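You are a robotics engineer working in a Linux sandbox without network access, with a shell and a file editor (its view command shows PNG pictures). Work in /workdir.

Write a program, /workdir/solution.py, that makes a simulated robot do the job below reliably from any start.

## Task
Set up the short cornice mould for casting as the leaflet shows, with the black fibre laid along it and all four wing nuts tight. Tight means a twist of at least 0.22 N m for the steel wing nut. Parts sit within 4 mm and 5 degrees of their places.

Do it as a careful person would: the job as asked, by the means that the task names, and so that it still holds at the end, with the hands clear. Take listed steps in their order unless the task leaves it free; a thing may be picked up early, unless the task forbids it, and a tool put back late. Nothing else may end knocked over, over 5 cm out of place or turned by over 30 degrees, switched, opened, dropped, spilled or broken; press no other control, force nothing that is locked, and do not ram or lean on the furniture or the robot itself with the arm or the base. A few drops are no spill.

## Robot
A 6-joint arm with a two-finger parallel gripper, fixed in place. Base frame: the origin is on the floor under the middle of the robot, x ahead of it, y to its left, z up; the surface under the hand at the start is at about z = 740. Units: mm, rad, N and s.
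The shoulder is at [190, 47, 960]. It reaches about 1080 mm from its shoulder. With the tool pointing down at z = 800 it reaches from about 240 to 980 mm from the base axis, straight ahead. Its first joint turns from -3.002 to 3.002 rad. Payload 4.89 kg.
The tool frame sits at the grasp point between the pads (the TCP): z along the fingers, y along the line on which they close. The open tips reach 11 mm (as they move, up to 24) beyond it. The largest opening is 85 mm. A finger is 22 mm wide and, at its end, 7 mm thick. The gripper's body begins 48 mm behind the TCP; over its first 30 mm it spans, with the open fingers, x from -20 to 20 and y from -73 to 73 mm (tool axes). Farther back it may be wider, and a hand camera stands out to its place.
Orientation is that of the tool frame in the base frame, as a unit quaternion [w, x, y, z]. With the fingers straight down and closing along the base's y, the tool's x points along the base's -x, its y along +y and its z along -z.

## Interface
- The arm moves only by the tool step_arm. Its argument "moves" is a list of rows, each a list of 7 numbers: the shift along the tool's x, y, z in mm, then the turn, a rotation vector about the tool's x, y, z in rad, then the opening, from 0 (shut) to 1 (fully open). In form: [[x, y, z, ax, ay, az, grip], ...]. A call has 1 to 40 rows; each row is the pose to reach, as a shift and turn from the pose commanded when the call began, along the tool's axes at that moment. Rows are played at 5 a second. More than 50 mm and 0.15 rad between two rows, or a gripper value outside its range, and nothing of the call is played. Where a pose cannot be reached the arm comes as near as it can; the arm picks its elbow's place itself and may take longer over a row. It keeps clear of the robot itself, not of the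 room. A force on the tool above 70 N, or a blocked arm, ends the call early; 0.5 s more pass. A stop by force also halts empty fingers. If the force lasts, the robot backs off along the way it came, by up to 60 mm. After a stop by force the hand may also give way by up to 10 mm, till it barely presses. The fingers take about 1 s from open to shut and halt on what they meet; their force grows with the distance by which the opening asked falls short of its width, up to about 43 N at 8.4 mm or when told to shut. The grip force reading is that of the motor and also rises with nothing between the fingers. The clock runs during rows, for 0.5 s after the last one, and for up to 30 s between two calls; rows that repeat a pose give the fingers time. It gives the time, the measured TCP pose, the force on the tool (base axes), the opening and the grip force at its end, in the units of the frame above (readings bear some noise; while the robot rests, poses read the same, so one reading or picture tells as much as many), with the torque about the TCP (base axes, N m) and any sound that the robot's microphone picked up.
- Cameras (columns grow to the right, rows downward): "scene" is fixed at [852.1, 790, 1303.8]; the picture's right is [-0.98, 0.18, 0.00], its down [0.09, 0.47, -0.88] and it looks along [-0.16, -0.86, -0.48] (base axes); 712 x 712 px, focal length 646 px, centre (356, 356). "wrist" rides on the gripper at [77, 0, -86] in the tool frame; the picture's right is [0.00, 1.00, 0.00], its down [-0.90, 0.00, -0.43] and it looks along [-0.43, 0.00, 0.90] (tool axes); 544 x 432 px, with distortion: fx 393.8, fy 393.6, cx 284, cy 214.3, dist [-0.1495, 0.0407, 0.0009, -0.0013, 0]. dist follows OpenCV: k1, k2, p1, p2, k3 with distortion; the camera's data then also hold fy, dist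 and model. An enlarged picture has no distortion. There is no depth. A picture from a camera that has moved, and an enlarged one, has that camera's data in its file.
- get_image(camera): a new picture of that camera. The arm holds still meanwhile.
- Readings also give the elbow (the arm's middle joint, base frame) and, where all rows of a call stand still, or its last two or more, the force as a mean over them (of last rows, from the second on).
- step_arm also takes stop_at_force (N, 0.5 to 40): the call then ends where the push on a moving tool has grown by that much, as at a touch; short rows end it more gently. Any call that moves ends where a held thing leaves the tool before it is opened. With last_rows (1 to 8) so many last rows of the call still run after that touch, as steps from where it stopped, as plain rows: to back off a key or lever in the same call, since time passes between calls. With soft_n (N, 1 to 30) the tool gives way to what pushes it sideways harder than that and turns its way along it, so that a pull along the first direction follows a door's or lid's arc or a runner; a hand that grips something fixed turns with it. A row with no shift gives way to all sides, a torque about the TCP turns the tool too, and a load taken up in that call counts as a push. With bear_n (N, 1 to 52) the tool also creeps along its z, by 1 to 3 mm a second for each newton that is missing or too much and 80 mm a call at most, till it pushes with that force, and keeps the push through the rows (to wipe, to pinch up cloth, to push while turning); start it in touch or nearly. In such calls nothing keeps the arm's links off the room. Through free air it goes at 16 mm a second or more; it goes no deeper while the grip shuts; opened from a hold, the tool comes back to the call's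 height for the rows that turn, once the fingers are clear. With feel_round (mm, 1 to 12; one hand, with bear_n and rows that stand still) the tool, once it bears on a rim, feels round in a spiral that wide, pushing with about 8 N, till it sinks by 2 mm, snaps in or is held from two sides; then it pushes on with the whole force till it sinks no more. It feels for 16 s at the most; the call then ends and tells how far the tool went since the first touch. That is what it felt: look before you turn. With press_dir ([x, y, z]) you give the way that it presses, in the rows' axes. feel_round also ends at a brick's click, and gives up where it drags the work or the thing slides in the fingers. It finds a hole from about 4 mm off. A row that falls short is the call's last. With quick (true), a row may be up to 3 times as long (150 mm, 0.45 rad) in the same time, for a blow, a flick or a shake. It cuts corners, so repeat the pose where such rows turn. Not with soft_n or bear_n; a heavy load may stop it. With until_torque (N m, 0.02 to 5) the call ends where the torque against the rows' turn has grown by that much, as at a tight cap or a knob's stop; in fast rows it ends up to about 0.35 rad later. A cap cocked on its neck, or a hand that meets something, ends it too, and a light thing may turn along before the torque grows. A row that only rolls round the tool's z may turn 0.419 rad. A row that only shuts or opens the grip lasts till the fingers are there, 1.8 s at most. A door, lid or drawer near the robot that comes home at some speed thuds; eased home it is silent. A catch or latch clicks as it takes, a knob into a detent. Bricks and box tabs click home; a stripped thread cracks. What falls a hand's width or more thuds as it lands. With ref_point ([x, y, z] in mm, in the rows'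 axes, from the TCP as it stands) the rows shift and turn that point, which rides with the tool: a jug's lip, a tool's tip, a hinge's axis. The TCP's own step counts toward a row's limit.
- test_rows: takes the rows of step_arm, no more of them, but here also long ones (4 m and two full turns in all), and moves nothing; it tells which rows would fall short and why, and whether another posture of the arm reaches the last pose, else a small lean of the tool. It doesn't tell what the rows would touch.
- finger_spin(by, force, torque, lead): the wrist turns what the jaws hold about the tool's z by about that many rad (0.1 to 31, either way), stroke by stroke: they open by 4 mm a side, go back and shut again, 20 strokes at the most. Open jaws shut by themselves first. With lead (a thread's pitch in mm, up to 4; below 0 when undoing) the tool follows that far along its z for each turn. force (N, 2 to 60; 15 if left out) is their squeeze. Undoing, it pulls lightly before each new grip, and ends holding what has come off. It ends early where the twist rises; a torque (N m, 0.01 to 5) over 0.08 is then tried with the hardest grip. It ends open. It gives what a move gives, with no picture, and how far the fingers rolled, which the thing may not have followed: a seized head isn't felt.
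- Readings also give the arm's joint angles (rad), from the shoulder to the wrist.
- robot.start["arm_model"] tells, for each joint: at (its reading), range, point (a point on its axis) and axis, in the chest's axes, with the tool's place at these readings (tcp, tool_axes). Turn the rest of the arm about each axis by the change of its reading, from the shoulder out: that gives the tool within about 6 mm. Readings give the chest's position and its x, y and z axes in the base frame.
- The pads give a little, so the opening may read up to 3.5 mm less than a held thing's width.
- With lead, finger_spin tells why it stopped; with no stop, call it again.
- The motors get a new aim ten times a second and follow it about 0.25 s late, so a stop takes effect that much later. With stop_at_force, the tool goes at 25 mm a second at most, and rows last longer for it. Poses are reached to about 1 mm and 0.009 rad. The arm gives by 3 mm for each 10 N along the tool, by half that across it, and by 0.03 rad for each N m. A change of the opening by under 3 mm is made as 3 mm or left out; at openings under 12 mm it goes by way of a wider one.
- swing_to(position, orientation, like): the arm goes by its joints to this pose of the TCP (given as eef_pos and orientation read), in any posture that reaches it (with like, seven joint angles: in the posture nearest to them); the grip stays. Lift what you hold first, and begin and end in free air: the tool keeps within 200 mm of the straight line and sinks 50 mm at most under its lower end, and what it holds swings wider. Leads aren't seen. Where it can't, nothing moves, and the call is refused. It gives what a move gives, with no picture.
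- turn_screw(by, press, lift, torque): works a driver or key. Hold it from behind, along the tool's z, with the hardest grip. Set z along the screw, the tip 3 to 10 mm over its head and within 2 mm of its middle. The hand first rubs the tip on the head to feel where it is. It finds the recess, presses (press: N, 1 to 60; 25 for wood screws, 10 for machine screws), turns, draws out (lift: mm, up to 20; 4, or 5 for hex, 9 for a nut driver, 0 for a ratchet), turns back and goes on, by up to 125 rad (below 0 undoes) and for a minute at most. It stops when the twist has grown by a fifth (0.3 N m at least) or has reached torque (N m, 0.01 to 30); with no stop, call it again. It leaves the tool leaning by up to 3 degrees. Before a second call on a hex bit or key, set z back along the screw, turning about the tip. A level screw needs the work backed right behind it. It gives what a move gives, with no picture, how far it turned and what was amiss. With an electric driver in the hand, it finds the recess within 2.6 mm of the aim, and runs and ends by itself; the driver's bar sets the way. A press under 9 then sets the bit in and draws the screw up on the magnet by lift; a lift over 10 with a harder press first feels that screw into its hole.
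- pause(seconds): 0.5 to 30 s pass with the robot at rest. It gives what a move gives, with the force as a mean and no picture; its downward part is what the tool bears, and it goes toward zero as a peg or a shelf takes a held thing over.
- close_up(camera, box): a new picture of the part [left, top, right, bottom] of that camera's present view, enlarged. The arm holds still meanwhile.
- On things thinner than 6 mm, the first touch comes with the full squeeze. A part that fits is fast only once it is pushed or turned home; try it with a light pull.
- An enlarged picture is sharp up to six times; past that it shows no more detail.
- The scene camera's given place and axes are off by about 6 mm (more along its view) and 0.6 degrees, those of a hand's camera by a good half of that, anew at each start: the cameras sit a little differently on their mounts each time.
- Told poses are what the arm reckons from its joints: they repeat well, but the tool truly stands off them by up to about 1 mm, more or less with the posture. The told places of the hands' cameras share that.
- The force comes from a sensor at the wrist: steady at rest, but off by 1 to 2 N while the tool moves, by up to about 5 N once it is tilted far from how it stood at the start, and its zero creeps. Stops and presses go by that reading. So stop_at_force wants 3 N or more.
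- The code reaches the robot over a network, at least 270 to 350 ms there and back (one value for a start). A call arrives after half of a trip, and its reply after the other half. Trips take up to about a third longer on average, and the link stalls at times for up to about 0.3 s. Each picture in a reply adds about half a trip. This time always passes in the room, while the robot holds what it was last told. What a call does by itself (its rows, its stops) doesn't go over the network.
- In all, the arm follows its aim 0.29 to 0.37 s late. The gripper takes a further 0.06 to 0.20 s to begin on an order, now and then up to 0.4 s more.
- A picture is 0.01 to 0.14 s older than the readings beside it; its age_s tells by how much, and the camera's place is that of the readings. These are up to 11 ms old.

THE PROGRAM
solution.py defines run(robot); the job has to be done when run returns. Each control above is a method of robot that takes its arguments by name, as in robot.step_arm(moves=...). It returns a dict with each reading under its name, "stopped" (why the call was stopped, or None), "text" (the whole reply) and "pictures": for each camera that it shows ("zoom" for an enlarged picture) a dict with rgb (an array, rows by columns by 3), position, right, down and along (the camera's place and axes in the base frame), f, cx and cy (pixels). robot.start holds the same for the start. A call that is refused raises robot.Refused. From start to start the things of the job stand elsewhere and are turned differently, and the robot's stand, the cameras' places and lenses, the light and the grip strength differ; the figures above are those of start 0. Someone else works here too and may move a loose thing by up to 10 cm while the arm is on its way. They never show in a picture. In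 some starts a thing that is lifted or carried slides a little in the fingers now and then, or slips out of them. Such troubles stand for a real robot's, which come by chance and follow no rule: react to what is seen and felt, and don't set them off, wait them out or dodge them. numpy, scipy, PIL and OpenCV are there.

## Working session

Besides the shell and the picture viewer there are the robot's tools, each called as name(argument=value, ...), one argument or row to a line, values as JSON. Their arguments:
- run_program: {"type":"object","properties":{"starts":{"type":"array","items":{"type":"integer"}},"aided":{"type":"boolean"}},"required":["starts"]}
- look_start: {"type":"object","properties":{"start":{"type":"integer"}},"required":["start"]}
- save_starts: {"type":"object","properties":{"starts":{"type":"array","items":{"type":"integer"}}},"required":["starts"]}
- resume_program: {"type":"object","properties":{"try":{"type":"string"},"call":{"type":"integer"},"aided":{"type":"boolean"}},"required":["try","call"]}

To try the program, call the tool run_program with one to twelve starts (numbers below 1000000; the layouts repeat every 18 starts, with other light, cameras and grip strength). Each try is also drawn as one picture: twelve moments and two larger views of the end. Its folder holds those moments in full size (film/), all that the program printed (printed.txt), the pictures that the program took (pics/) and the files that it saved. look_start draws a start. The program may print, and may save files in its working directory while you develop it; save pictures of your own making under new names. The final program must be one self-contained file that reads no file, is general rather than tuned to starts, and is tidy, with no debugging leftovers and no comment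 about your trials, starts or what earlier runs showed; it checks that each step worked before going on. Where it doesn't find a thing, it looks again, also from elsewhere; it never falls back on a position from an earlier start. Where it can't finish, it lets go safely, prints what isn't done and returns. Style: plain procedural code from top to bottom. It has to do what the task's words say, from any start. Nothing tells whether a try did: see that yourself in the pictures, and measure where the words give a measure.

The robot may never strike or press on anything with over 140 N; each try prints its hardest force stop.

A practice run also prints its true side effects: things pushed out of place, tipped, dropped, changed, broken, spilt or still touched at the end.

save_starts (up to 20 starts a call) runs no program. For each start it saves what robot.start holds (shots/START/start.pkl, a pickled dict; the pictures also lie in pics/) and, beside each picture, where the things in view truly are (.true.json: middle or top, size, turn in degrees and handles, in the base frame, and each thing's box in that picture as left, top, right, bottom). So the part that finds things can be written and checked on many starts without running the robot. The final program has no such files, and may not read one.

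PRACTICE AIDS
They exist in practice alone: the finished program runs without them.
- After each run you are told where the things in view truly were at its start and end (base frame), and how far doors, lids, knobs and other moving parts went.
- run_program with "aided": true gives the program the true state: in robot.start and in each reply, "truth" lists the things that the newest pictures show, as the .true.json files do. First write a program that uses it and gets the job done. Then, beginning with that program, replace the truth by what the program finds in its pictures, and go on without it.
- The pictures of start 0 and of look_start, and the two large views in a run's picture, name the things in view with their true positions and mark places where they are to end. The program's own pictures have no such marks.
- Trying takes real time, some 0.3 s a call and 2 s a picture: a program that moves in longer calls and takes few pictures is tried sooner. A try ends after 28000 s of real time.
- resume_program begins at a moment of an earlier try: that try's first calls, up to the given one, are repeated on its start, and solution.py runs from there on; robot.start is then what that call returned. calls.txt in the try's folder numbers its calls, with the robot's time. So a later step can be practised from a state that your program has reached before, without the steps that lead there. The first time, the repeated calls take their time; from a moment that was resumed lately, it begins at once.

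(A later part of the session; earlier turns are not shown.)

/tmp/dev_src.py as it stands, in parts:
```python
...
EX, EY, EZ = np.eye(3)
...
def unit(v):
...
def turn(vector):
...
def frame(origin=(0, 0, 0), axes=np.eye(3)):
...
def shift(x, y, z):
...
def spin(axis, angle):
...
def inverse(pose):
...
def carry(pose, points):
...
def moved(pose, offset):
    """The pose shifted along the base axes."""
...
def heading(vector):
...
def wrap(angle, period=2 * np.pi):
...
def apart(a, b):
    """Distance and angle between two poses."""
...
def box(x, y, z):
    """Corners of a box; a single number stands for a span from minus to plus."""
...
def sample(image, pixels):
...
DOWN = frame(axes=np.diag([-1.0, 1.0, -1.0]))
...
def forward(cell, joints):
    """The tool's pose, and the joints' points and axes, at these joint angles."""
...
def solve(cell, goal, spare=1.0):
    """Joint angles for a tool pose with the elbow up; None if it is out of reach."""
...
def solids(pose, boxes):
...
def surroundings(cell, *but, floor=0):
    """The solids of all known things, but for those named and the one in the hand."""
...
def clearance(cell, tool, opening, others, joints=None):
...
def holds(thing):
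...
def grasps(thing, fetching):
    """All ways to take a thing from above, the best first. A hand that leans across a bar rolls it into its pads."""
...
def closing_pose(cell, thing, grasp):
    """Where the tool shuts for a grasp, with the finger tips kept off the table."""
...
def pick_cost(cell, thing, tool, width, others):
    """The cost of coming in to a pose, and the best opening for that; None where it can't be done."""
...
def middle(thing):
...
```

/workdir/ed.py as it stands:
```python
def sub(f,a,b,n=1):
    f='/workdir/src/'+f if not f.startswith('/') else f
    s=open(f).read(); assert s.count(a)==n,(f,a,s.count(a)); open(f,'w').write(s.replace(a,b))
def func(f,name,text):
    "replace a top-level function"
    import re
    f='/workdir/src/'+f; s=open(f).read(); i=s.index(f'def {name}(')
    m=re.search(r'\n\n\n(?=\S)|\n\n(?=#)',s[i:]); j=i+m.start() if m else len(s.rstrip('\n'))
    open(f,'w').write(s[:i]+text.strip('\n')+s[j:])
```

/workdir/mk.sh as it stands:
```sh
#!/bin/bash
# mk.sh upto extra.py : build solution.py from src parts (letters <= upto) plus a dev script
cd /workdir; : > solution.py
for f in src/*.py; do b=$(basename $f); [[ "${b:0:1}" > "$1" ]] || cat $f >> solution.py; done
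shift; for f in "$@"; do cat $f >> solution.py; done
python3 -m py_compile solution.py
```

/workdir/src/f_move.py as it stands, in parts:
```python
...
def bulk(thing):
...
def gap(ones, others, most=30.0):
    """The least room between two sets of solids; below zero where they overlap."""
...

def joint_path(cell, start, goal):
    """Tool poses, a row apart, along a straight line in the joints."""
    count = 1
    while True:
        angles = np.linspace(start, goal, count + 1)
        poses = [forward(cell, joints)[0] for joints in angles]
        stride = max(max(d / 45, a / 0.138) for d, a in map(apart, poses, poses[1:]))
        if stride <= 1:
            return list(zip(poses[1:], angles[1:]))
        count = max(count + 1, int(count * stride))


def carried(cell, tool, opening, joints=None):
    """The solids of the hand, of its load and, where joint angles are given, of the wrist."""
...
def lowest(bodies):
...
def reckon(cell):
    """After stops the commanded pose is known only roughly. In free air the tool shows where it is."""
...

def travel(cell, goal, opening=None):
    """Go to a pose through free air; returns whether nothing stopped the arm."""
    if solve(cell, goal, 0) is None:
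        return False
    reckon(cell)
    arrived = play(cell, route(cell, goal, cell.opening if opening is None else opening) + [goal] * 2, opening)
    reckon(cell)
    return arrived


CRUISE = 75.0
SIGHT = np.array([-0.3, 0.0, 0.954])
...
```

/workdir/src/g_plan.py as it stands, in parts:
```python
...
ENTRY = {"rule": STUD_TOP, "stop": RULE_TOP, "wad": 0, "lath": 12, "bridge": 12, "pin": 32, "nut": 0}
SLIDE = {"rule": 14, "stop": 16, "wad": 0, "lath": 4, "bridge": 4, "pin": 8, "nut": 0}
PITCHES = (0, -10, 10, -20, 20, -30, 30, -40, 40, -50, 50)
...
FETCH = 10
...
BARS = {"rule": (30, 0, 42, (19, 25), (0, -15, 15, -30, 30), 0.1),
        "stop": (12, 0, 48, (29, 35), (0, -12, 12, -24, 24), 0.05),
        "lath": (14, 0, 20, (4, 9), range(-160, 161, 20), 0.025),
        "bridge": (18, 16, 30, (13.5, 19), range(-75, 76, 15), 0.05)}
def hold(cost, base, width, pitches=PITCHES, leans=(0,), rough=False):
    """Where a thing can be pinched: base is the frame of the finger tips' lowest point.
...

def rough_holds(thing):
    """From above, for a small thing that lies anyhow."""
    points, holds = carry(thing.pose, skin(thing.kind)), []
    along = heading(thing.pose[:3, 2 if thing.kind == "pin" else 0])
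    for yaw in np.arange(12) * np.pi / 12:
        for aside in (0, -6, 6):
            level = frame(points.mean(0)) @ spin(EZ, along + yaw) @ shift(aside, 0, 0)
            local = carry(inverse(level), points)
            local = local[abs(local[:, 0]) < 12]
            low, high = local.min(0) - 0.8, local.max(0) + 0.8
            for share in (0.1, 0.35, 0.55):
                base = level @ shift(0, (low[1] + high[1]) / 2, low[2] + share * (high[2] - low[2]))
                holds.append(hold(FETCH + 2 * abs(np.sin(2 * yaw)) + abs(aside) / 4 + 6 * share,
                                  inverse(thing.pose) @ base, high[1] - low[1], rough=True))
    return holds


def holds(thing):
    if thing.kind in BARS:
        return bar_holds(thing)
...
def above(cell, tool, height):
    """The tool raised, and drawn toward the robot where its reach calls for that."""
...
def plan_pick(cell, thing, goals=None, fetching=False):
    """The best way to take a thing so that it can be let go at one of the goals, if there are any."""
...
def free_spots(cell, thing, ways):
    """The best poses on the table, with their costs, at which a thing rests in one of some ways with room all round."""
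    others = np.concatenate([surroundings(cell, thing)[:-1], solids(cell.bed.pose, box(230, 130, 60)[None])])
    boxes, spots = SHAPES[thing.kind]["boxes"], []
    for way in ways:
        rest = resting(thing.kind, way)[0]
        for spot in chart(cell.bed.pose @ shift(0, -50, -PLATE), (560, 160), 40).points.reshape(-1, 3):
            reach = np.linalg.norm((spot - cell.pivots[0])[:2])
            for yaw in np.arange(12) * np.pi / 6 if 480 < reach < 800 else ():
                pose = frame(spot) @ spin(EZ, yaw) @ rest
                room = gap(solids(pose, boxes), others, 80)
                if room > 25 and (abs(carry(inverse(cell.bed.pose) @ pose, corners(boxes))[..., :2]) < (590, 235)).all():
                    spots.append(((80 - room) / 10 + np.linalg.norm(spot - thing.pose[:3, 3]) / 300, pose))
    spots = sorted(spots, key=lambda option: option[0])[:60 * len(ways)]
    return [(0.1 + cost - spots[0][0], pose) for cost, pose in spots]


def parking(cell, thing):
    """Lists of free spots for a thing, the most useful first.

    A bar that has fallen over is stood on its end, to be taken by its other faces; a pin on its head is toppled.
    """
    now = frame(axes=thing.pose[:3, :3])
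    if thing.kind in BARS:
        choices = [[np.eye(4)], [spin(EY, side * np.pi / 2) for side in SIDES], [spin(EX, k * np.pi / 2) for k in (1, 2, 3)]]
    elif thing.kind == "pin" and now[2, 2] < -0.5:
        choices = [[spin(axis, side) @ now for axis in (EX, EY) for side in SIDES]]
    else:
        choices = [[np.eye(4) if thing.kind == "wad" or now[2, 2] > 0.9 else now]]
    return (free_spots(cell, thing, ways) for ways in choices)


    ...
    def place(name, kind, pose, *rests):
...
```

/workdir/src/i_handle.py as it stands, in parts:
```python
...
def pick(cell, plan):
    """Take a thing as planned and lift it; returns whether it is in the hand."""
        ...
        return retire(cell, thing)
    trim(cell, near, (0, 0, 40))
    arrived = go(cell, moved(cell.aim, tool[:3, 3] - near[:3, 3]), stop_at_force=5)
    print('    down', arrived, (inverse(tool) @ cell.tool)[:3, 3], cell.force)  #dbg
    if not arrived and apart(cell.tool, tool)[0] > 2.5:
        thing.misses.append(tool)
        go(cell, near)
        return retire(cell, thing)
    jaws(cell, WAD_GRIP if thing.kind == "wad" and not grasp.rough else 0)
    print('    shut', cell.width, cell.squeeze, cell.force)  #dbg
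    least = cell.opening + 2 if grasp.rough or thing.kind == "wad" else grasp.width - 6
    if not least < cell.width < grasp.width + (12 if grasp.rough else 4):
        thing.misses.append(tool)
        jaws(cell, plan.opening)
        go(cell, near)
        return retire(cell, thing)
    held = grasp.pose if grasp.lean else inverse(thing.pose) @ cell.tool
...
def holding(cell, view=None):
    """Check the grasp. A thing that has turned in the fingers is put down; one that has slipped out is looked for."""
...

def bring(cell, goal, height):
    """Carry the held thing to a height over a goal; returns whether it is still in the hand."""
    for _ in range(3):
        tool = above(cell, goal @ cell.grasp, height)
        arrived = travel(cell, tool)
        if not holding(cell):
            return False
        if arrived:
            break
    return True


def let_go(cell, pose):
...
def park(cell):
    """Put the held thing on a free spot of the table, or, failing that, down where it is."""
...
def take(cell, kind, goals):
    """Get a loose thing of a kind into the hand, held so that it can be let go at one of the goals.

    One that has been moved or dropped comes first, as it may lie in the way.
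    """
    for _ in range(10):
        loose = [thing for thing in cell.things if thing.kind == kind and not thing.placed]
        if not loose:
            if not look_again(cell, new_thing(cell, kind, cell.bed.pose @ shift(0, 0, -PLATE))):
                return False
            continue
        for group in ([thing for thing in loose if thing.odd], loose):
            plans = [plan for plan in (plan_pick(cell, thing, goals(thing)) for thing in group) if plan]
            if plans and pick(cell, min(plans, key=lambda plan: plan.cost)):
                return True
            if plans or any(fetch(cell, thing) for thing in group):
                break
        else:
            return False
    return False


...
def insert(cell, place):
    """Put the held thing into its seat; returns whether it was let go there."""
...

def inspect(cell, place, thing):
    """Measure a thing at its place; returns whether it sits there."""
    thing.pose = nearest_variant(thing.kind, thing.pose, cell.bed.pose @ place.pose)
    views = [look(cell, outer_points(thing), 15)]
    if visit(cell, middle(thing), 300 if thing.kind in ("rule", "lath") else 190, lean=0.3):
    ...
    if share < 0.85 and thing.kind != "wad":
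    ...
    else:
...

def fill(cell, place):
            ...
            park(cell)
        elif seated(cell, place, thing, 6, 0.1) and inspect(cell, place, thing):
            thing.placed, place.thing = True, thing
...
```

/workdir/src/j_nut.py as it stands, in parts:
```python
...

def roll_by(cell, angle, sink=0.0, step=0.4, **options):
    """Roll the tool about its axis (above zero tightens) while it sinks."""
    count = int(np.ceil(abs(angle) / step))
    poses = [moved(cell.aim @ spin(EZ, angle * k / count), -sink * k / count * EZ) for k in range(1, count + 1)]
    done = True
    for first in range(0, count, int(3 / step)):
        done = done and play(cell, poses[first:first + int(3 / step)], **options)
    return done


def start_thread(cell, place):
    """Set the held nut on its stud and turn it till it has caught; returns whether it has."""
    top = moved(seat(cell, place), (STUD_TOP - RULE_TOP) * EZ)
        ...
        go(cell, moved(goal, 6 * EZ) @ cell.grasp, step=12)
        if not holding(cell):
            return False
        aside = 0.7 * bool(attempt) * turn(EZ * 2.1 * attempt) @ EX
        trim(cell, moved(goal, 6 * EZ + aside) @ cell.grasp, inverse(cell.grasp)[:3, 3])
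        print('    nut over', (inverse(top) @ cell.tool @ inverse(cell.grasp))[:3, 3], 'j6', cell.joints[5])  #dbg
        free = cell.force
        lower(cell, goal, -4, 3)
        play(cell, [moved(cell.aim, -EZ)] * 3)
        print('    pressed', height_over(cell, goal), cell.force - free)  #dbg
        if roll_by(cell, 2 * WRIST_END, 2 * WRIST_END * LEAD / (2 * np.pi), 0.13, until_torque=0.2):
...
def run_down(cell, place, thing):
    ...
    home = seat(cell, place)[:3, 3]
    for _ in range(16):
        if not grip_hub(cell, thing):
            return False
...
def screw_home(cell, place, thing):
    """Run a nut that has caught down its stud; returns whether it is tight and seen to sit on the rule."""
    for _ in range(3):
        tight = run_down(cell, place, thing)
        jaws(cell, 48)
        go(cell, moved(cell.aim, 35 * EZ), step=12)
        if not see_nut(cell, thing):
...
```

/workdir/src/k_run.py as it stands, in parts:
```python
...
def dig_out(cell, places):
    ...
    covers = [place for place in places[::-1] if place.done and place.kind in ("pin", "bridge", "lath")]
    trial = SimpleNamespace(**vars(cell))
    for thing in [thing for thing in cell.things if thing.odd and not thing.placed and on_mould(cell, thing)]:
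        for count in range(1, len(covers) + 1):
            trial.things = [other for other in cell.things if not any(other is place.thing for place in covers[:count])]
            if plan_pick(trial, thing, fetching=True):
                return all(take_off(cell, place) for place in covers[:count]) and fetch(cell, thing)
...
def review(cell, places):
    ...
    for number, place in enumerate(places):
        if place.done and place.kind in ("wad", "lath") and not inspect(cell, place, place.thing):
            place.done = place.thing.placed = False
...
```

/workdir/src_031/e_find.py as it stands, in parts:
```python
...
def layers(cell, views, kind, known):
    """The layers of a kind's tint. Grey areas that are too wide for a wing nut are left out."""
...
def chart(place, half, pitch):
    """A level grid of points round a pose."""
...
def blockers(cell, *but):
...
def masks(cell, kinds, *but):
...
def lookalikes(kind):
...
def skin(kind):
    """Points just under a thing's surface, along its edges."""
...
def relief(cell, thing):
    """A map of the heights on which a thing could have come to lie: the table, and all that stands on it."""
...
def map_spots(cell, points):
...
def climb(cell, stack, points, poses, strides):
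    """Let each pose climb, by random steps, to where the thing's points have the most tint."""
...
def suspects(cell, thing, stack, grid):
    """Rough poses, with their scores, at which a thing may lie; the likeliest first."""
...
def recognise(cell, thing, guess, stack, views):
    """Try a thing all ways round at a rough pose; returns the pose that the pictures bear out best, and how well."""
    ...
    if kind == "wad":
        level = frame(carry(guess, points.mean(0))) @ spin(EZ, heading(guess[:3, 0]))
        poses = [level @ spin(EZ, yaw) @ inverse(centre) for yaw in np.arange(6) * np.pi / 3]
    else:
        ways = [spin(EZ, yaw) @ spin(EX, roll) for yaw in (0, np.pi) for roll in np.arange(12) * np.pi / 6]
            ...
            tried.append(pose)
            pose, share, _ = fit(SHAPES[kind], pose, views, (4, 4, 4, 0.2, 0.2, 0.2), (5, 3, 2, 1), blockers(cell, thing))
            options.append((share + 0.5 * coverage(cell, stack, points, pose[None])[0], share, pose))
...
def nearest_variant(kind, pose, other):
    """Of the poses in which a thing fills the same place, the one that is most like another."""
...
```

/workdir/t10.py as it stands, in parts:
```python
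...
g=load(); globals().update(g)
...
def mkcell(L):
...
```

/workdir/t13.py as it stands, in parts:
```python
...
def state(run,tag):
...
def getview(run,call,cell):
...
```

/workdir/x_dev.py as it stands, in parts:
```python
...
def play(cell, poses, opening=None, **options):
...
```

```bash
cd /workdir && cat > t29.py <<'EOF'
from t10 import *
cell=mkcell(0)
t=max([t for t in cell.things if t.kind=='wad'],key=lambda t:t.pose[0,3])
print('wad yaw',np.degrees(heading(t.pose[:3,0])),t.pose[:3,3])
for name,others in (('all',surroundings(cell,t,floor=-3)[:-1]),('none',solids(shift(0,0,3000),box(1,1,1)[None]))):
  print(name); k=0
  H=holds(t)
  for h in H: h.pitches=(0,-30,30,-40,40,-50,50,-58,58,-65,65); h.leans=(0,-8,8,-17,17,-28,28)
  g['holds']=lambda th:H
  seen=set()
  for gr in grasps(t,True):
    tool=closing_pose(cell,t,gr); held=gr.pose if gr.lean else inverse(t.pose)@tool
    if solve(cell,tool) is None: continue
    pc=pick_cost(cell,t,tool,gr.width,others)
    key=(round(np.degrees(wrap(heading(gr.pose[:3,1]),np.pi))),round(np.degrees(gr.lean)),gr.rough)
    if pc and key not in seen:
        seen.add(key); print(f' c{gr.cost:.1f}+{pc[0]:.1f} close dir {key[0]} lean {key[1]} rough {gr.rough} w{gr.width:.0f} tilt {np.degrees(np.arccos(-tool[2,2])):.0f} pitch {np.degrees(np.arccos(-gr.pose[2,2])):.0f} raised {apart(held,gr.pose)[0]:.1f}'); k+=1
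        if k>16: break
EOF
python3 t29.py
```

```text
wad yaw 124.87221688724752 [1110.8   -4.4  739.7]
all
 c4.5+2.7 close dir -90 lean 28 rough False w40 tilt 40 pitch 30 raised 0.0
 c4.5+2.7 close dir -90 lean -28 rough False w40 tilt 40 pitch 30 raised 0.0
 c13.7+5.2 close dir -30 lean 0 rough True w57 tilt 40 pitch 40 raised 0.0
 c15.7+2.0 close dir -75 lean 17 rough True w42 tilt 43 pitch 40 raised 0.0
 c16.0+2.1 close dir -15 lean 0 rough True w69 tilt 40 pitch 40 raised 0.0
 c16.1+3.4 close dir -75 lean 28 rough True w42 tilt 40 pitch 30 raised 0.0
 c16.1+3.4 close dir -75 lean -28 rough True w42 tilt 40 pitch 30 raised 0.0
 c16.4+3.1 close dir -60 lean 17 rough True w43 tilt 43 pitch 40 raised 0.0
 c16.6+3.1 close dir -15 lean -8 rough True w69 tilt 41 pitch 40 raised 0.0
 c16.6+3.0 close dir -15 lean 8 rough True w69 tilt 41 pitch 40 raised 0.0
 c16.7+2.7 close dir -45 lean 0 rough True w52 tilt 40 pitch 40 raised 0.0
 c17.3+1.8 close dir -60 lean 8 rough True w43 tilt 41 pitch 40 raised 0.0
 c17.3+2.2 close dir -30 lean -8 rough True w57 tilt 41 pitch 40 raised 0.0
 c17.3+2.2 close dir -30 lean 8 rough True w57 tilt 41 pitch 40 raised 0.0
 c17.4+4.1 close dir 0 lean -17 rough True w71 tilt 43 pitch 40 raised 0.0
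 c17.4+4.0 close dir 0 lean 17 rough True w71 tilt 43 pitch 40 raised 0.0
 c17.6+1.6 close dir -45 lean -8 rough True w52 tilt 41 pitch 40 raised 0.0
none
 c4.5+2.0 close dir -90 lean 28 rough False w40 tilt 40 pitch 30 raised 0.0
 c4.5+2.0 close dir -90 lean -28 rough False w40 tilt 40 pitch 30 raised 0.0
 c13.3+3.0 close dir -15 lean 0 rough True w69 tilt 50 pitch 50 raised 0.0
 c13.7+5.2 close dir -30 lean 0 rough True w57 tilt 40 pitch 40 raised 0.0
 c14.0+1.6 close dir -45 lean 0 rough True w52 tilt 40 pitch 40 raised 0.0
 c14.1+2.0 close dir -60 lean 0 rough True w43 tilt 50 pitch 50 raised 0.0
 c15.1+1.7 close dir -90 lean 28 rough True w42 tilt 40 pitch 30 raised 0.0
 c15.1+1.7 close dir 90 lean -28 rough True w42 tilt 40 pitch 30 raised 0.0
 c15.7+1.8 close dir -75 lean 17 rough True w42 tilt 43 pitch 40 raised 0.0
 c15.7+1.8 close dir -75 lean -17 rough True w42 tilt 43 pitch 40 raised 0.0
 c15.9+2.7 close dir 0 lean -8 rough True w71 tilt 50 pitch 50 raised 0.0
 c15.9+2.7 close dir 0 lean 8 rough True w71 tilt 50 pitch 50 raised 0.0
 c16.1+3.4 close dir -75 lean 28 rough True w42 tilt 40 pitch 30 raised 0.0
 c16.1+3.4 close dir -75 lean -28 rough True w42 tilt 40 pitch 30 raised 0.0
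 c16.4+3.1 close dir -60 lean 17 rough True w43 tilt 43 pitch 40 raised 0.0
 c16.4+3.0 close dir -60 lean -17 rough True w43 tilt 43 pitch 40 raised 0.0
 c16.6+3.1 close dir -15 lean -8 rough True w69 tilt 41 pitch 40 raised 0.0
```

```bash
cd /workdir && cat > /tmp/e3.py <<'EOF'
import sys; sys.path.insert(0,'/workdir')
from ed import *
func('f_move.py','joint_path','''
def joint_path(cell, start, goal):
    """Tool poses, a row apart, along a straight line in the joints. A loaded hand goes at half speed."""
    count, step = 1, 22 if cell.held else 45
    while True:
        angles = np.linspace(start, goal, count + 1)
        poses = [forward(cell, joints)[0] for joints in angles]
        stride = max(max(d / step, a / 0.138) for d, a in map(apart, poses, poses[1:]))
        if stride <= 1:
            return list(zip(poses[1:], angles[1:]))
        count = max(count + 1, int(count * stride))
''')
func('f_move.py','route','''
def way_out(cell, tool, joints, back, height):
    """Joint angles by which the tool leaves a pose: back along its fingers, then straight up to a height."""
    stops, backed = [joints], tool @ shift(0, 0, -back)
    lift = max(0, height - backed[2, 3])
    count = int(lift / 110) + 1
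    for k in range(not back, count + 1):
        angles = solve(cell, moved(backed, EZ * lift * k / count), 0)
        if angles is None:
            angles = stops[-1] - np.array([0, 0.35, -0.3, -0.05, 0, 0]) * lift / count / 200
        stops.append(np.r_[angles[:5], joints[5] + wrap(angles[5] - joints[5])])
    return stops


def route(cell, goal, opening):
    """A path to a tool pose that clears all that is known, and whatever else may stand on the table; or None."""
    others = surroundings(cell)
    first, last = solve(cell, cell.aim, 0), solve(cell, goal, 0)
    first = cell.joints.copy() if first is None else first
    first[5] = cell.joints[5] + wrap(first[5] - cell.joints[5])

    def room(tool, joints):
        bodies = carried(cell, tool, max(opening, cell.width), joints)
        return np.array([gap(bodies, others), lowest(bodies) - cell.table - CRUISE + 30])

    needed = np.minimum(22, np.minimum(room(cell.aim, first), room(goal, last)) - 1)
    low, best = min(cell.aim[2, 3], goal[2, 3]), (-np.inf, None)
    for back in (0, 120):
        for rise, draw_in in ((0, 0), (40, 0), (90, 0), (150, 0), (150, 1), (240, 0), (300, 1), (420, 0), (420, 1)):
            out, home = way_out(cell, cell.aim, first, back, low + rise), way_out(cell, goal, last, back, low + rise)
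            stops = out + [(out[-1] + home[-1]) / 2 + (0, -0.35, 0.4, 0.05, 0, 0)] * draw_in + home[::-1]
            path = [step for a, b in zip(stops, stops[1:]) if abs(a - b).max() > 0.01 for step in joint_path(cell, a, b)]
            least = np.min([needed] + [room(*step) for step in path[:-1]], axis=0)
            if least[0] >= min(needed[0], 10) and (least - needed).min() > best[0]:
                best = (least - needed).min(), [pose for pose, _ in path[:-1]] + [goal]
            if best[0] >= 0:
                return best[1]
    print('    route short by', best[0], needed)  #dbg
    return best[1]
''')
func('f_move.py','travel','''
def travel(cell, goal, opening=None):
    """Go to a pose through free air; returns whether the tool got there."""
    reckon(cell)
    path = solve(cell, goal, 0) is not None and route(cell, goal, cell.opening if opening is None else opening)
    if not path:
        return False
    arrived = play(cell, path + [goal] * 2, opening)
    reckon(cell)
    return arrived
''')
func('i_handle.py','bring','''
def bring(cell, goal, height):
    """Carry the held thing to a height over a goal; returns whether it got there."""
    for _ in range(3):
        arrived = travel(cell, above(cell, goal @ cell.grasp, height))
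        if not holding(cell):
            return False
        if arrived:
            return True
        height += 25
    return False
''')
# parking
sub('g_plan.py','''            reach = np.linalg.norm((spot - cell.pivots[0])[:2])
            for yaw in np.arange(12) * np.pi / 6 if 480 < reach < 800 else ():
                pose = frame(spot) @ spin(EZ, yaw) @ rest
                room = gap(solids(pose, boxes), others, 80)
''','''            outward = (spot - cell.pivots[0]) * (1, 1, 0)
            for yaw in np.arange(12) * np.pi / 6 if 480 < np.linalg.norm(outward) < 800 else ():
                pose = frame(spot) @ spin(EZ, yaw) @ rest
                if thing.kind in BARS and pose[:3, 2] @ unit(outward) > 0.3:
                    continue
                room = gap(solids(pose, boxes), others, 80)
''')
sub('g_plan.py','''    """The best poses on the table, with their costs, at which a thing rests in one of some ways with room all round."""
''','''    """The best poses on the table, with their costs, at which a thing rests in one of some ways with room all round.

    The top of a bar is not to face away from the robot, as the hand could not get at it there.
    """
''')
sub('g_plan.py','''        choices = [[np.eye(4) if thing.kind == "wad" or now[2, 2] > 0.9 else now]]
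    return (free_spots(cell, thing, ways) for ways in choices)''','''        choices = [[np.eye(4)]] if thing.kind == "wad" or now[2, 2] > 0.9 else []
    return (free_spots(cell, thing, ways) for ways in choices + [[now]])''')
sub('g_plan.py','"stop": 16, "wad": 0, "lath": 4','"stop": 16, "wad": 4, "lath": 4')
func('g_plan.py','rough_holds','''
def rough_holds(thing):
    """From above, for a small thing that lies anyhow. The farther it must turn between the pads, the worse."""
    points, holds = carry(thing.pose, skin(thing.kind)), []
    along = heading(thing.pose[:3, 2 if thing.kind == "pin" else 0])
    narrowest = min(np.ptp(points @ turn(EZ * (along + yaw)) @ EY) for yaw in (0, np.pi / 2))
    for yaw in np.arange(12) * np.pi / 12:
        slant = abs(np.sin(2 * yaw)) * (np.ptp(points @ turn(EZ * (along + yaw)) @ EY) - narrowest + 6) / 4
        for aside in (0, -6, 6):
            level = frame(points.mean(0)) @ spin(EZ, along + yaw) @ shift(aside, 0, 0)
            local = carry(inverse(level), points)
            local = local[abs(local[:, 0]) < 12]
            low, high = local.min(0) - 0.8, local.max(0) + 0.8
            for share in (0.1, 0.35, 0.55):
                base = level @ shift(0, (low[1] + high[1]) / 2, low[2] + share * (high[2] - low[2]))
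                holds.append(hold(FETCH + slant + abs(aside) / 4 + 6 * share,
                                  inverse(thing.pose) @ base, high[1] - low[1], rough=True))
    return holds
''')
func('i_handle.py','fetch','''
def plan_fetch(cell, thing):
    return next(filter(None, (plan_pick(cell, thing, goals, True) for goals in parking(cell, thing))), None)


def without(cell, things):
    """The cell as it would be with some things gone."""
    return SimpleNamespace(**{**vars(cell), "things": [one for one in cell.things if all(one is not gone for gone in things)]})


def obstacle(cell, thing, cost):
    """A loose neighbour without which a thing could be taken at less than some cost, if there is one."""
    near = [(gap(bulk(thing), bulk(other), 150), other) for other in cell.things
            if other.kind in ENTRY and other is not thing and not other.placed]
    for distance, other in sorted(near, key=lambda pair: pair[0])[:4]:
        plan = distance < 150 and plan_pick(without(cell, [other]), thing, fetching=True)
        if plan and plan.cost < cost:
            return other
    return None


def fetch(cell, thing, make_room=True):
    """Carry a thing to where it is easier to take, after what is in the way; returns whether there was a way to do that."""
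    plan = plan_fetch(cell, thing)
    if make_room and (plan is None or plan.cost > FETCH + 8):
        other = obstacle(cell, thing, plan.cost - 4 if plan else np.inf)
        if other and fetch(cell, other, False):
            plan = plan_fetch(cell, thing)
    print('  fetch', thing.kind, bool(plan))  #dbg
    if plan and pick(cell, plan):
        park(cell)
    return plan is not None
''')
sub('k_run.py','''    trial = SimpleNamespace(**vars(cell))
    for thing in [thing for thing in cell.things if thing.odd''','''    for thing in [thing for thing in cell.things if thing.odd''')
sub('k_run.py','''            trial.things = [other for other in cell.things if not any(other is place.thing for place in covers[:count])]
            if plan_pick(trial, thing, fetching=True):''','''            if plan_pick(without(cell, [place.thing for place in covers[:count]]), thing, fetching=True):''')
sub('i_handle.py','''    for _ in range(10):
        loose''','''    for _ in range(16):
        loose''')
func('i_handle.py','seated','''
def seated(cell, place, thing, slack=1.0):
    """Whether a thing is at its place. A wad's height is hard to tell."""
    error = inverse(cell.bed.pose @ place.pose) @ nearest_variant(thing.kind, thing.pose, cell.bed.pose @ place.pose)
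    offset = error[:3, 3] * (1, 1, 0.3 if thing.kind == "wad" else 1)
    return np.linalg.norm(offset) < 3.2 * slack and abs(heading(error[:3, 0])) < 0.06 * slack and error[2, 2] > 0.98
''')
sub('i_handle.py','seated(cell, place, thing, 6, 0.1)','seated(cell, place, thing, 2)')
sub('i_handle.py','def inspect(cell, place, thing):','def inspect(cell, place, thing, slack=1.0):')
sub('i_handle.py','''        return False
    return seated(cell, place, thing)
''','''        return False
    return seated(cell, place, thing, slack)
''')
sub('k_run.py','not inspect(cell, place, place.thing):','not inspect(cell, place, place.thing, 1.4):')
# wad recognition
sub('e_find.py','''        level = frame(carry(guess, points.mean(0))) @ spin(EZ, heading(guess[:3, 0]))
        poses = [level @ spin(EZ, yaw) @ inverse(centre) for yaw in np.arange(6) * np.pi / 3]
''','''        spot = carry(guess, points.mean(0))
        ground = max(cell.table, sample(cell.relief, map_spots(cell, spot[None]))[0])
        poses = np.array([frame(np.r_[spot[:2], z + centre[2, 3]]) @ spin(EZ, yaw) @ inverse(centre)
                          for z in {cell.table, ground} for yaw in np.arange(10) * np.pi / 5])
        poses = climb(cell, stack, points, poses, np.geomspace(2.5, 0.6, 10))[0]
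''')
sub('e_find.py','(4, 4, 4, 0.2, 0.2, 0.2), (5, 3, 2, 1), blockers(cell, thing))','(4, 4, 4, 0.2, 0.2, 0.2), (7, 5, 3, 2, 1)[kind != "wad":],\n                                 blockers(cell, thing))')
# threading
func('j_nut.py','roll_by','''
def roll_by(cell, angle, sink=0.0, step=0.4, **options):
    """Turn the tool about its own axis, or about that of the nut that it holds, while it sinks. Above zero tightens."""
    count = int(np.ceil(abs(angle) / step))
    axis = inverse(cell.grasp) @ DOWN if cell.held else np.eye(4)
    poses = [moved(cell.aim @ axis @ spin(EZ, angle * k / count) @ inverse(axis), -sink * k / count * EZ)
             for k in range(1, count + 1)]
    done = True
    for first in range(0, count, int(3 / step)):
        done = done and play(cell, poses[first:first + int(3 / step)], **options)
    return done
''')
sub('j_nut.py','''        if not holding(cell):
            return False
        aside =''','''        if not holding(cell):
            return False
        if cell.grasp[2, 2] > -0.995 or cell.gripped - cell.width > 1.3:
            break
        aside =''')
sub('j_nut.py','''        play(cell, [moved(cell.aim, -EZ)] * 3)
''','''        for _ in range(3):
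            if cell.force[2] - free[2] < 1.8:
                play(cell, [moved(cell.aim, -EZ)] * 3)
''')
EOF
python3 /tmp/e3.py && ./mk.sh z x_dev.py && cat > t30.py <<'EOF'
from t13 import *
cell,places,n=state('033_start81','middle_fibre')
t=min([t for t in cell.things if t.kind=='wad'],key=lambda t:np.linalg.norm((inverse(cell.bed.pose)@t.pose)[:2,3]-(-437,8)))
t.pose=cell.bed.pose@shift(-359,-89,-18)
W=[getview('033_start81',c,cell) for c in (794,796,798)]; V=[getview('033_start81',c,cell) for c in (800,802,804)]
cell.relief=relief(cell,t); al=masks(cell,lookalikes('wad'),t)
for k in range(3):
  st=layers(cell,W,'wad',al); S=suspects(cell,t,st,chart(frame(np.r_[middle(t)[:2],cell.table]),(280,280),2.5))
  p,s=recognise(cell,t,S[0][0],st+layers(cell,V,'wad',al),V); print(s,(inverse(cell.bed.pose)@S[0][0])[:3,3],(inverse(cell.bed.pose)@p)[:3,3],p[2,:3])
from t10 import mkcell
cell=mkcell(0); t=max([t for t in cell.things if t.kind=='wad'],key=lambda t:t.pose[0,3])
p=plan_fetch(cell,t); print(p.cost,p.grasp.width); o=obstacle(cell,t,p.cost-4); print(o and (o.kind,o.pose[:3,3]))
p=plan_fetch(without(cell,[o]),t); print(p.cost,p.grasp.width,p.grasp.pose[:3,1])
EOF
python3 t30.py
```

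```text
    recognise wad [(1.25, 0.84), (0.77, 0.61), (0.8, 0.58), (1.3, 0.89), (1.24, 0.83), (0.89, 0.59), (0.75, 0.46), (0.67, 0.52), (0.61, 0.48), (0.75, 0.59)]
0.8888888888888888 [-361.64  -85.57   15.47] [-359.28  -86.66  -18.51] [-0.03 -0.04  1.  ]
    recognise wad [(1.25, 0.83), (0.88, 0.57), (0.82, 0.59), (0.84, 0.57), (0.75, 0.51), (0.62, 0.46), (0.75, 0.44), (0.67, 0.45), (0.66, 0.52), (0.75, 0.54)]
0.8339483394833949 [-351.35  -89.39    0.7 ] [-359.14  -86.48  -18.  ] [ 0.   -0.03  1.  ]
    recognise wad [(1.25, 0.84), (0.73, 0.62), (0.82, 0.55), (0.79, 0.5), (0.81, 0.53), (0.72, 0.45), (0.63, 0.48), (0.78, 0.58)]
0.8376383763837638 [-361.78  -85.11   15.54] [-359.14  -86.5   -18.  ] [ 0.   -0.03  1.  ]
21.444867469830083 69.47017090571384
None
21.444867469830083 69.47017090571384 [-1.   0.3 -0. ]
```

```bash
cd /workdir && cat > t31.py <<'EOF'
from t13 import *
from t10 import mkcell
cell=mkcell(0); t=max([t for t in cell.things if t.kind=='wad'],key=lambda t:t.pose[0,3])
near=sorted([(gap(bulk(t),bulk(o),400),o) for o in cell.things if o is not t],key=lambda p:p[0])[:6]
for d,o in near:
    p=plan_pick(without(cell,[o]),t,fetching=True); print(o.kind,round(d),o.pose[:2,3],p.cost,p.grasp.width)
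p=plan_pick(without(cell,[o for d,o in near]),t,fetching=True); print(p.cost,p.grasp.width)
tool=closing_pose(cell,t,p.grasp); j=solve(cell,tool)
for d,o in near: print(o.kind,clearance(cell,tool,50,bulk(o)),clearance(cell,tool,50,bulk(o),j))
print(tool, j)
EOF
python3 t31.py
```

```text
bridge 32 [986.4  34.3] 18.892658269471845 52.472453612192176
bridge 122 [936.9 -19.1] 21.19141195829421 69.47017090571384
leaflet 163 [ 864.5 -319.5] 21.25091647761918 69.47017090571384
bed 169 [ 735.1 -169.3] 17.655138739807928 43.01638538651
wad 189 [973.6 219.7] 21.25091647761918 69.47017090571384
wad 200 [862.1 155.1] 21.25091647761918 69.47017090571384
16.678012598828772 43.01638538651
bridge -19.65215938036721 -19.65215938036721
bridge 30.0 5.70812915735182
leaflet 30.0 30.0
bed 30.0 -20.23073842127311
wad 30.0 30.0
wad 30.0 5.5073750746999455
[[  -0.6    0.4    0.7 1102.3]
 [   0.3    0.9   -0.3   -4.5]
 [  -0.8   -0.    -0.6  764.6]
 [   0.     0.     0.     1. ]] [-0.1  1.6  0.3  2.7  1.9  0.2]
```

```bash
cd /workdir && cat > /tmp/e4.py <<'EOF'
import sys; sys.path.insert(0,'/workdir')
from ed import *
sub('i_handle.py','plan.cost - 4 if plan','plan.cost - 2 if plan')
sub('i_handle.py','WAD_GRIP if thing.kind == "wad" and not grasp.rough else 0','WAD_GRIP if thing.kind == "wad" else 0')
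EOF
python3 /tmp/e4.py && echo '{"until":"far side rule"}' > cfg.json && ./mk.sh z x_dev.py
```

```text
(no output)
```

run_program(
  starts=[0,18,36,72],
)

```text
start 0: the program ran to its end; ended at 137 s after 65 calls; force stops 0; side effects: none; picture: runs/034_start0/film.png
truly, at the start (base frame, mm): green side rule middle [578.0, -10.0, 767.0], turned 46.0 degrees; red end stop middle [740.0, 8.0, 764.0], turned -44.0 degrees; pine lath middle [534.0, -322.0, 750.0], turned -48.0 degrees; blue bridge middle [937.0, -19.0, 755.0], turned -145.0 degrees; green side rule middle [612.0, -62.0, 767.0], turned -136.0 degrees; red end stop middle [773.0, 132.0, 764.0], turned 50.0 degrees; pine lath middle [474.0, -331.0, 750.0], turned -42.0 degrees; blue bridge middle [987.0, 34.0, 755.0], turned -132.0 degrees; fibre wad middle [862.0, 157.0, 749.0], turned 118.0 degrees; fibre wad middle [972.0, 219.0, 749.0], turned 163.0 degrees; fibre wad middle [1112.0, -5.0, 749.0], turned 122.0 degrees; brass pin middle [549.0, -464.0, 763.0], turned 54.0 degrees; brass pin middle [681.0, -515.0, 763.0], turned -123.0 degrees; brass pin middle [422.0, -153.0, 763.0], turned -71.0 degrees; brass pin middle [746.0, -354.0, 763.0], turned 59.0 degrees; steel wing nut middle [359.0, -333.0, 748.0], turned 60.0 degrees
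truly, at the end (base frame, mm): green side rule middle [578.0, -10.0, 767.0], turned 46.0 degrees; red end stop middle [740.0, 8.0, 764.0], turned -44.0 degrees; pine lath middle [534.0, -322.0, 750.0], turned -48.0 degrees; blue bridge middle [937.0, -19.0, 755.0], turned -145.0 degrees; green side rule middle [612.0, -62.0, 767.0], turned -136.0 degrees; red end stop middle [773.0, 132.0, 764.0], turned 50.0 degrees; pine lath middle [474.0, -331.0, 750.0], turned -42.0 degrees; blue bridge middle [987.0, 34.0, 755.0], turned -132.0 degrees; fibre wad middle [862.0, 157.0, 749.0], turned 118.0 degrees; fibre wad middle [972.0, 219.0, 749.0], turned 163.0 degrees; fibre wad middle [419.0, -645.0, 749.0], turned 151.0 degrees; brass pin middle [549.0, -464.0, 763.0], turned 54.0 degrees; brass pin middle [681.0, -515.0, 763.0], turned -123.0 degrees; brass pin middle [422.0, -153.0, 763.0], turned -71.0 degrees; brass pin middle [746.0, -354.0, 763.0], turned 59.0 degrees; steel wing nut middle [359.0, -333.0, 748.0], turned 60.0 degrees

until

start 18: the program ran to its end; ended at 136 s after 65 calls; force stops 0; side effects: none; picture: runs/034_start18/film.png
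truly, at the start (base frame, mm): green side rule middle [578.0, -10.0, 767.0], turned 46.0 degrees; red end stop middle [740.0, 8.0, 764.0], turned -44.0 degrees; pine lath middle [534.0, -322.0, 750.0], turned -48.0 degrees; blue bridge middle [937.0, -19.0, 755.0], turned -145.0 degrees; green side rule middle [612.0, -62.0, 767.0], turned -136.0 degrees; red end stop middle [773.0, 132.0, 764.0], turned 50.0 degrees; pine lath middle [474.0, -331.0, 750.0], turned -42.0 degrees; blue bridge middle [987.0, 34.0, 755.0], turned -132.0 degrees; fibre wad middle [862.0, 157.0, 749.0], turned 118.0 degrees; fibre wad middle [972.0, 219.0, 749.0], turned 163.0 degrees; fibre wad middle [1112.0, -5.0, 749.0], turned 122.0 degrees; brass pin middle [549.0, -464.0, 763.0], turned 54.0 degrees; brass pin middle [681.0, -515.0, 763.0], turned -123.0 degrees; brass pin middle [422.0, -153.0, 763.0], turned -71.0 degrees; brass pin middle [746.0, -354.0, 763.0], turned 59.0 degrees; steel wing nut middle [359.0, -333.0, 748.0], turned 60.0 degrees
truly, at the end (base frame, mm): green side rule middle [578.0, -10.0, 767.0], turned 46.0 degrees; red end stop middle [740.0, 8.0, 764.0], turned -44.0 degrees; pine lath middle [534.0, -322.0, 750.0], turned -48.0 degrees; blue bridge middle [937.0, -19.0, 755.0], turned -145.0 degrees; green side rule middle [612.0, -62.0, 767.0], turned -136.0 degrees; red end stop middle [773.0, 132.0, 764.0], turned 50.0 degrees; pine lath middle [474.0, -331.0, 750.0], turned -42.0 degrees; blue bridge middle [987.0, 34.0, 755.0], turned -132.0 degrees; fibre wad middle [862.0, 157.0, 749.0], turned 118.0 degrees; fibre wad middle [972.0, 219.0, 749.0], turned 163.0 degrees; fibre wad middle [415.0, -655.0, 749.0], turned 159.0 degrees; brass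 pin middle [549.0, -464.0, 763.0], turned 54.0 degrees; brass pin middle [681.0, -515.0, 763.0], turned -123.0 degrees; brass pin middle [422.0, -153.0, 763.0], turned -71.0 degrees; brass pin middle [746.0, -354.0, 763.0], turned 59.0 degrees; steel wing nut middle [359.0, -333.0, 748.0], turned 60.0 degrees

until

start 36: the program ran to its end; ended at 139 s after 66 calls; force stops 0; side effects: none; picture: runs/034_start36/film.png
truly, at the start (base frame, mm): green side rule middle [578.0, -10.0, 767.0], turned 46.0 degrees; red end stop middle [740.0, 8.0, 764.0], turned -44.0 degrees; pine lath middle [534.0, -322.0, 750.0], turned -48.0 degrees; blue bridge middle [937.0, -19.0, 755.0], turned -145.0 degrees; green side rule middle [612.0, -62.0, 767.0], turned -136.0 degrees; red end stop middle [773.0, 132.0, 764.0], turned 50.0 degrees; pine lath middle [474.0, -331.0, 750.0], turned -42.0 degrees; blue bridge middle [987.0, 34.0, 755.0], turned -132.0 degrees; fibre wad middle [862.0, 157.0, 749.0], turned 118.0 degrees; fibre wad middle [972.0, 219.0, 749.0], turned 163.0 degrees; fibre wad middle [1112.0, -5.0, 749.0], turned 122.0 degrees; brass pin middle [549.0, -464.0, 763.0], turned 54.0 degrees; brass pin middle [681.0, -515.0, 763.0], turned -123.0 degrees; brass pin middle [422.0, -153.0, 763.0], turned -71.0 degrees; brass pin middle [746.0, -354.0, 763.0], turned 59.0 degrees; steel wing nut middle [359.0, -333.0, 748.0], turned 60.0 degrees
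truly, at the end (base frame, mm): green side rule middle [578.0, -10.0, 767.0], turned 46.0 degrees; red end stop middle [740.0, 8.0, 764.0], turned -44.0 degrees; pine lath middle [534.0, -322.0, 750.0], turned -48.0 degrees; blue bridge middle [937.0, -19.0, 755.0], turned -145.0 degrees; green side rule middle [612.0, -62.0, 767.0], turned -136.0 degrees; red end stop middle [773.0, 132.0, 764.0], turned 50.0 degrees; pine lath middle [474.0, -331.0, 750.0], turned -42.0 degrees; blue bridge middle [987.0, 34.0, 755.0], turned -132.0 degrees; fibre wad middle [862.0, 157.0, 749.0], turned 118.0 degrees; fibre wad middle [972.0, 219.0, 749.0], turned 163.0 degrees; fibre wad middle [413.0, -661.0, 749.0], turned 160.0 degrees; brass pin middle [549.0, -464.0, 763.0], turned 54.0 degrees; brass pin middle [681.0, -515.0, 763.0], turned -123.0 degrees; brass pin middle [422.0, -153.0, 763.0], turned -71.0 degrees; brass pin middle [746.0, -354.0, 763.0], turned 59.0 degrees; steel wing nut middle [359.0, -333.0, 748.0], turned 60.0 degrees

until

start 72: the program ran to its end; ended at 142 s after 65 calls; force stops 0; side effects: none; picture: runs/034_start72/film.png
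truly, at the start (base frame, mm): green side rule middle [578.0, -10.0, 767.0], turned 46.0 degrees; red end stop middle [740.0, 8.0, 764.0], turned -44.0 degrees; pine lath middle [534.0, -322.0, 750.0], turned -48.0 degrees; blue bridge middle [937.0, -19.0, 755.0], turned -145.0 degrees; green side rule middle [612.0, -62.0, 767.0], turned -136.0 degrees; red end stop middle [773.0, 132.0, 764.0], turned 50.0 degrees; pine lath middle [474.0, -331.0, 750.0], turned -42.0 degrees; blue bridge middle [987.0, 34.0, 755.0], turned -132.0 degrees; fibre wad middle [862.0, 157.0, 749.0], turned 118.0 degrees; fibre wad middle [972.0, 219.0, 749.0], turned 163.0 degrees; fibre wad middle [1112.0, -5.0, 749.0], turned 122.0 degrees; brass pin middle [549.0, -464.0, 763.0], turned 54.0 degrees; brass pin middle [681.0, -515.0, 763.0], turned -123.0 degrees; brass pin middle [422.0, -153.0, 763.0], turned -71.0 degrees; brass pin middle [746.0, -354.0, 763.0], turned 59.0 degrees; steel wing nut middle [359.0, -333.0, 748.0], turned 60.0 degrees
truly, at the end (base frame, mm): green side rule middle [578.0, -10.0, 767.0], turned 46.0 degrees; red end stop middle [740.0, 8.0, 764.0], turned -44.0 degrees; pine lath middle [534.0, -322.0, 750.0], turned -48.0 degrees; blue bridge middle [937.0, -19.0, 755.0], turned -145.0 degrees; green side rule middle [612.0, -62.0, 767.0], turned -136.0 degrees; red end stop middle [773.0, 132.0, 764.0], turned 50.0 degrees; pine lath middle [474.0, -331.0, 750.0], turned -42.0 degrees; blue bridge middle [987.0, 34.0, 755.0], turned -132.0 degrees; fibre wad middle [862.0, 157.0, 749.0], turned 118.0 degrees; fibre wad middle [972.0, 219.0, 749.0], turned 163.0 degrees; fibre wad middle [413.0, -655.0, 749.0], turned 153.0 degrees; brass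 pin middle [549.0, -464.0, 763.0], turned 54.0 degrees; brass pin middle [681.0, -515.0, 763.0], turned -123.0 degrees; brass pin middle [422.0, -153.0, 763.0], turned -71.0 degrees; brass pin middle [746.0, -354.0, 763.0], turned 59.0 degrees; steel wing nut middle [359.0, -333.0, 748.0], turned 60.0 degrees

until
```

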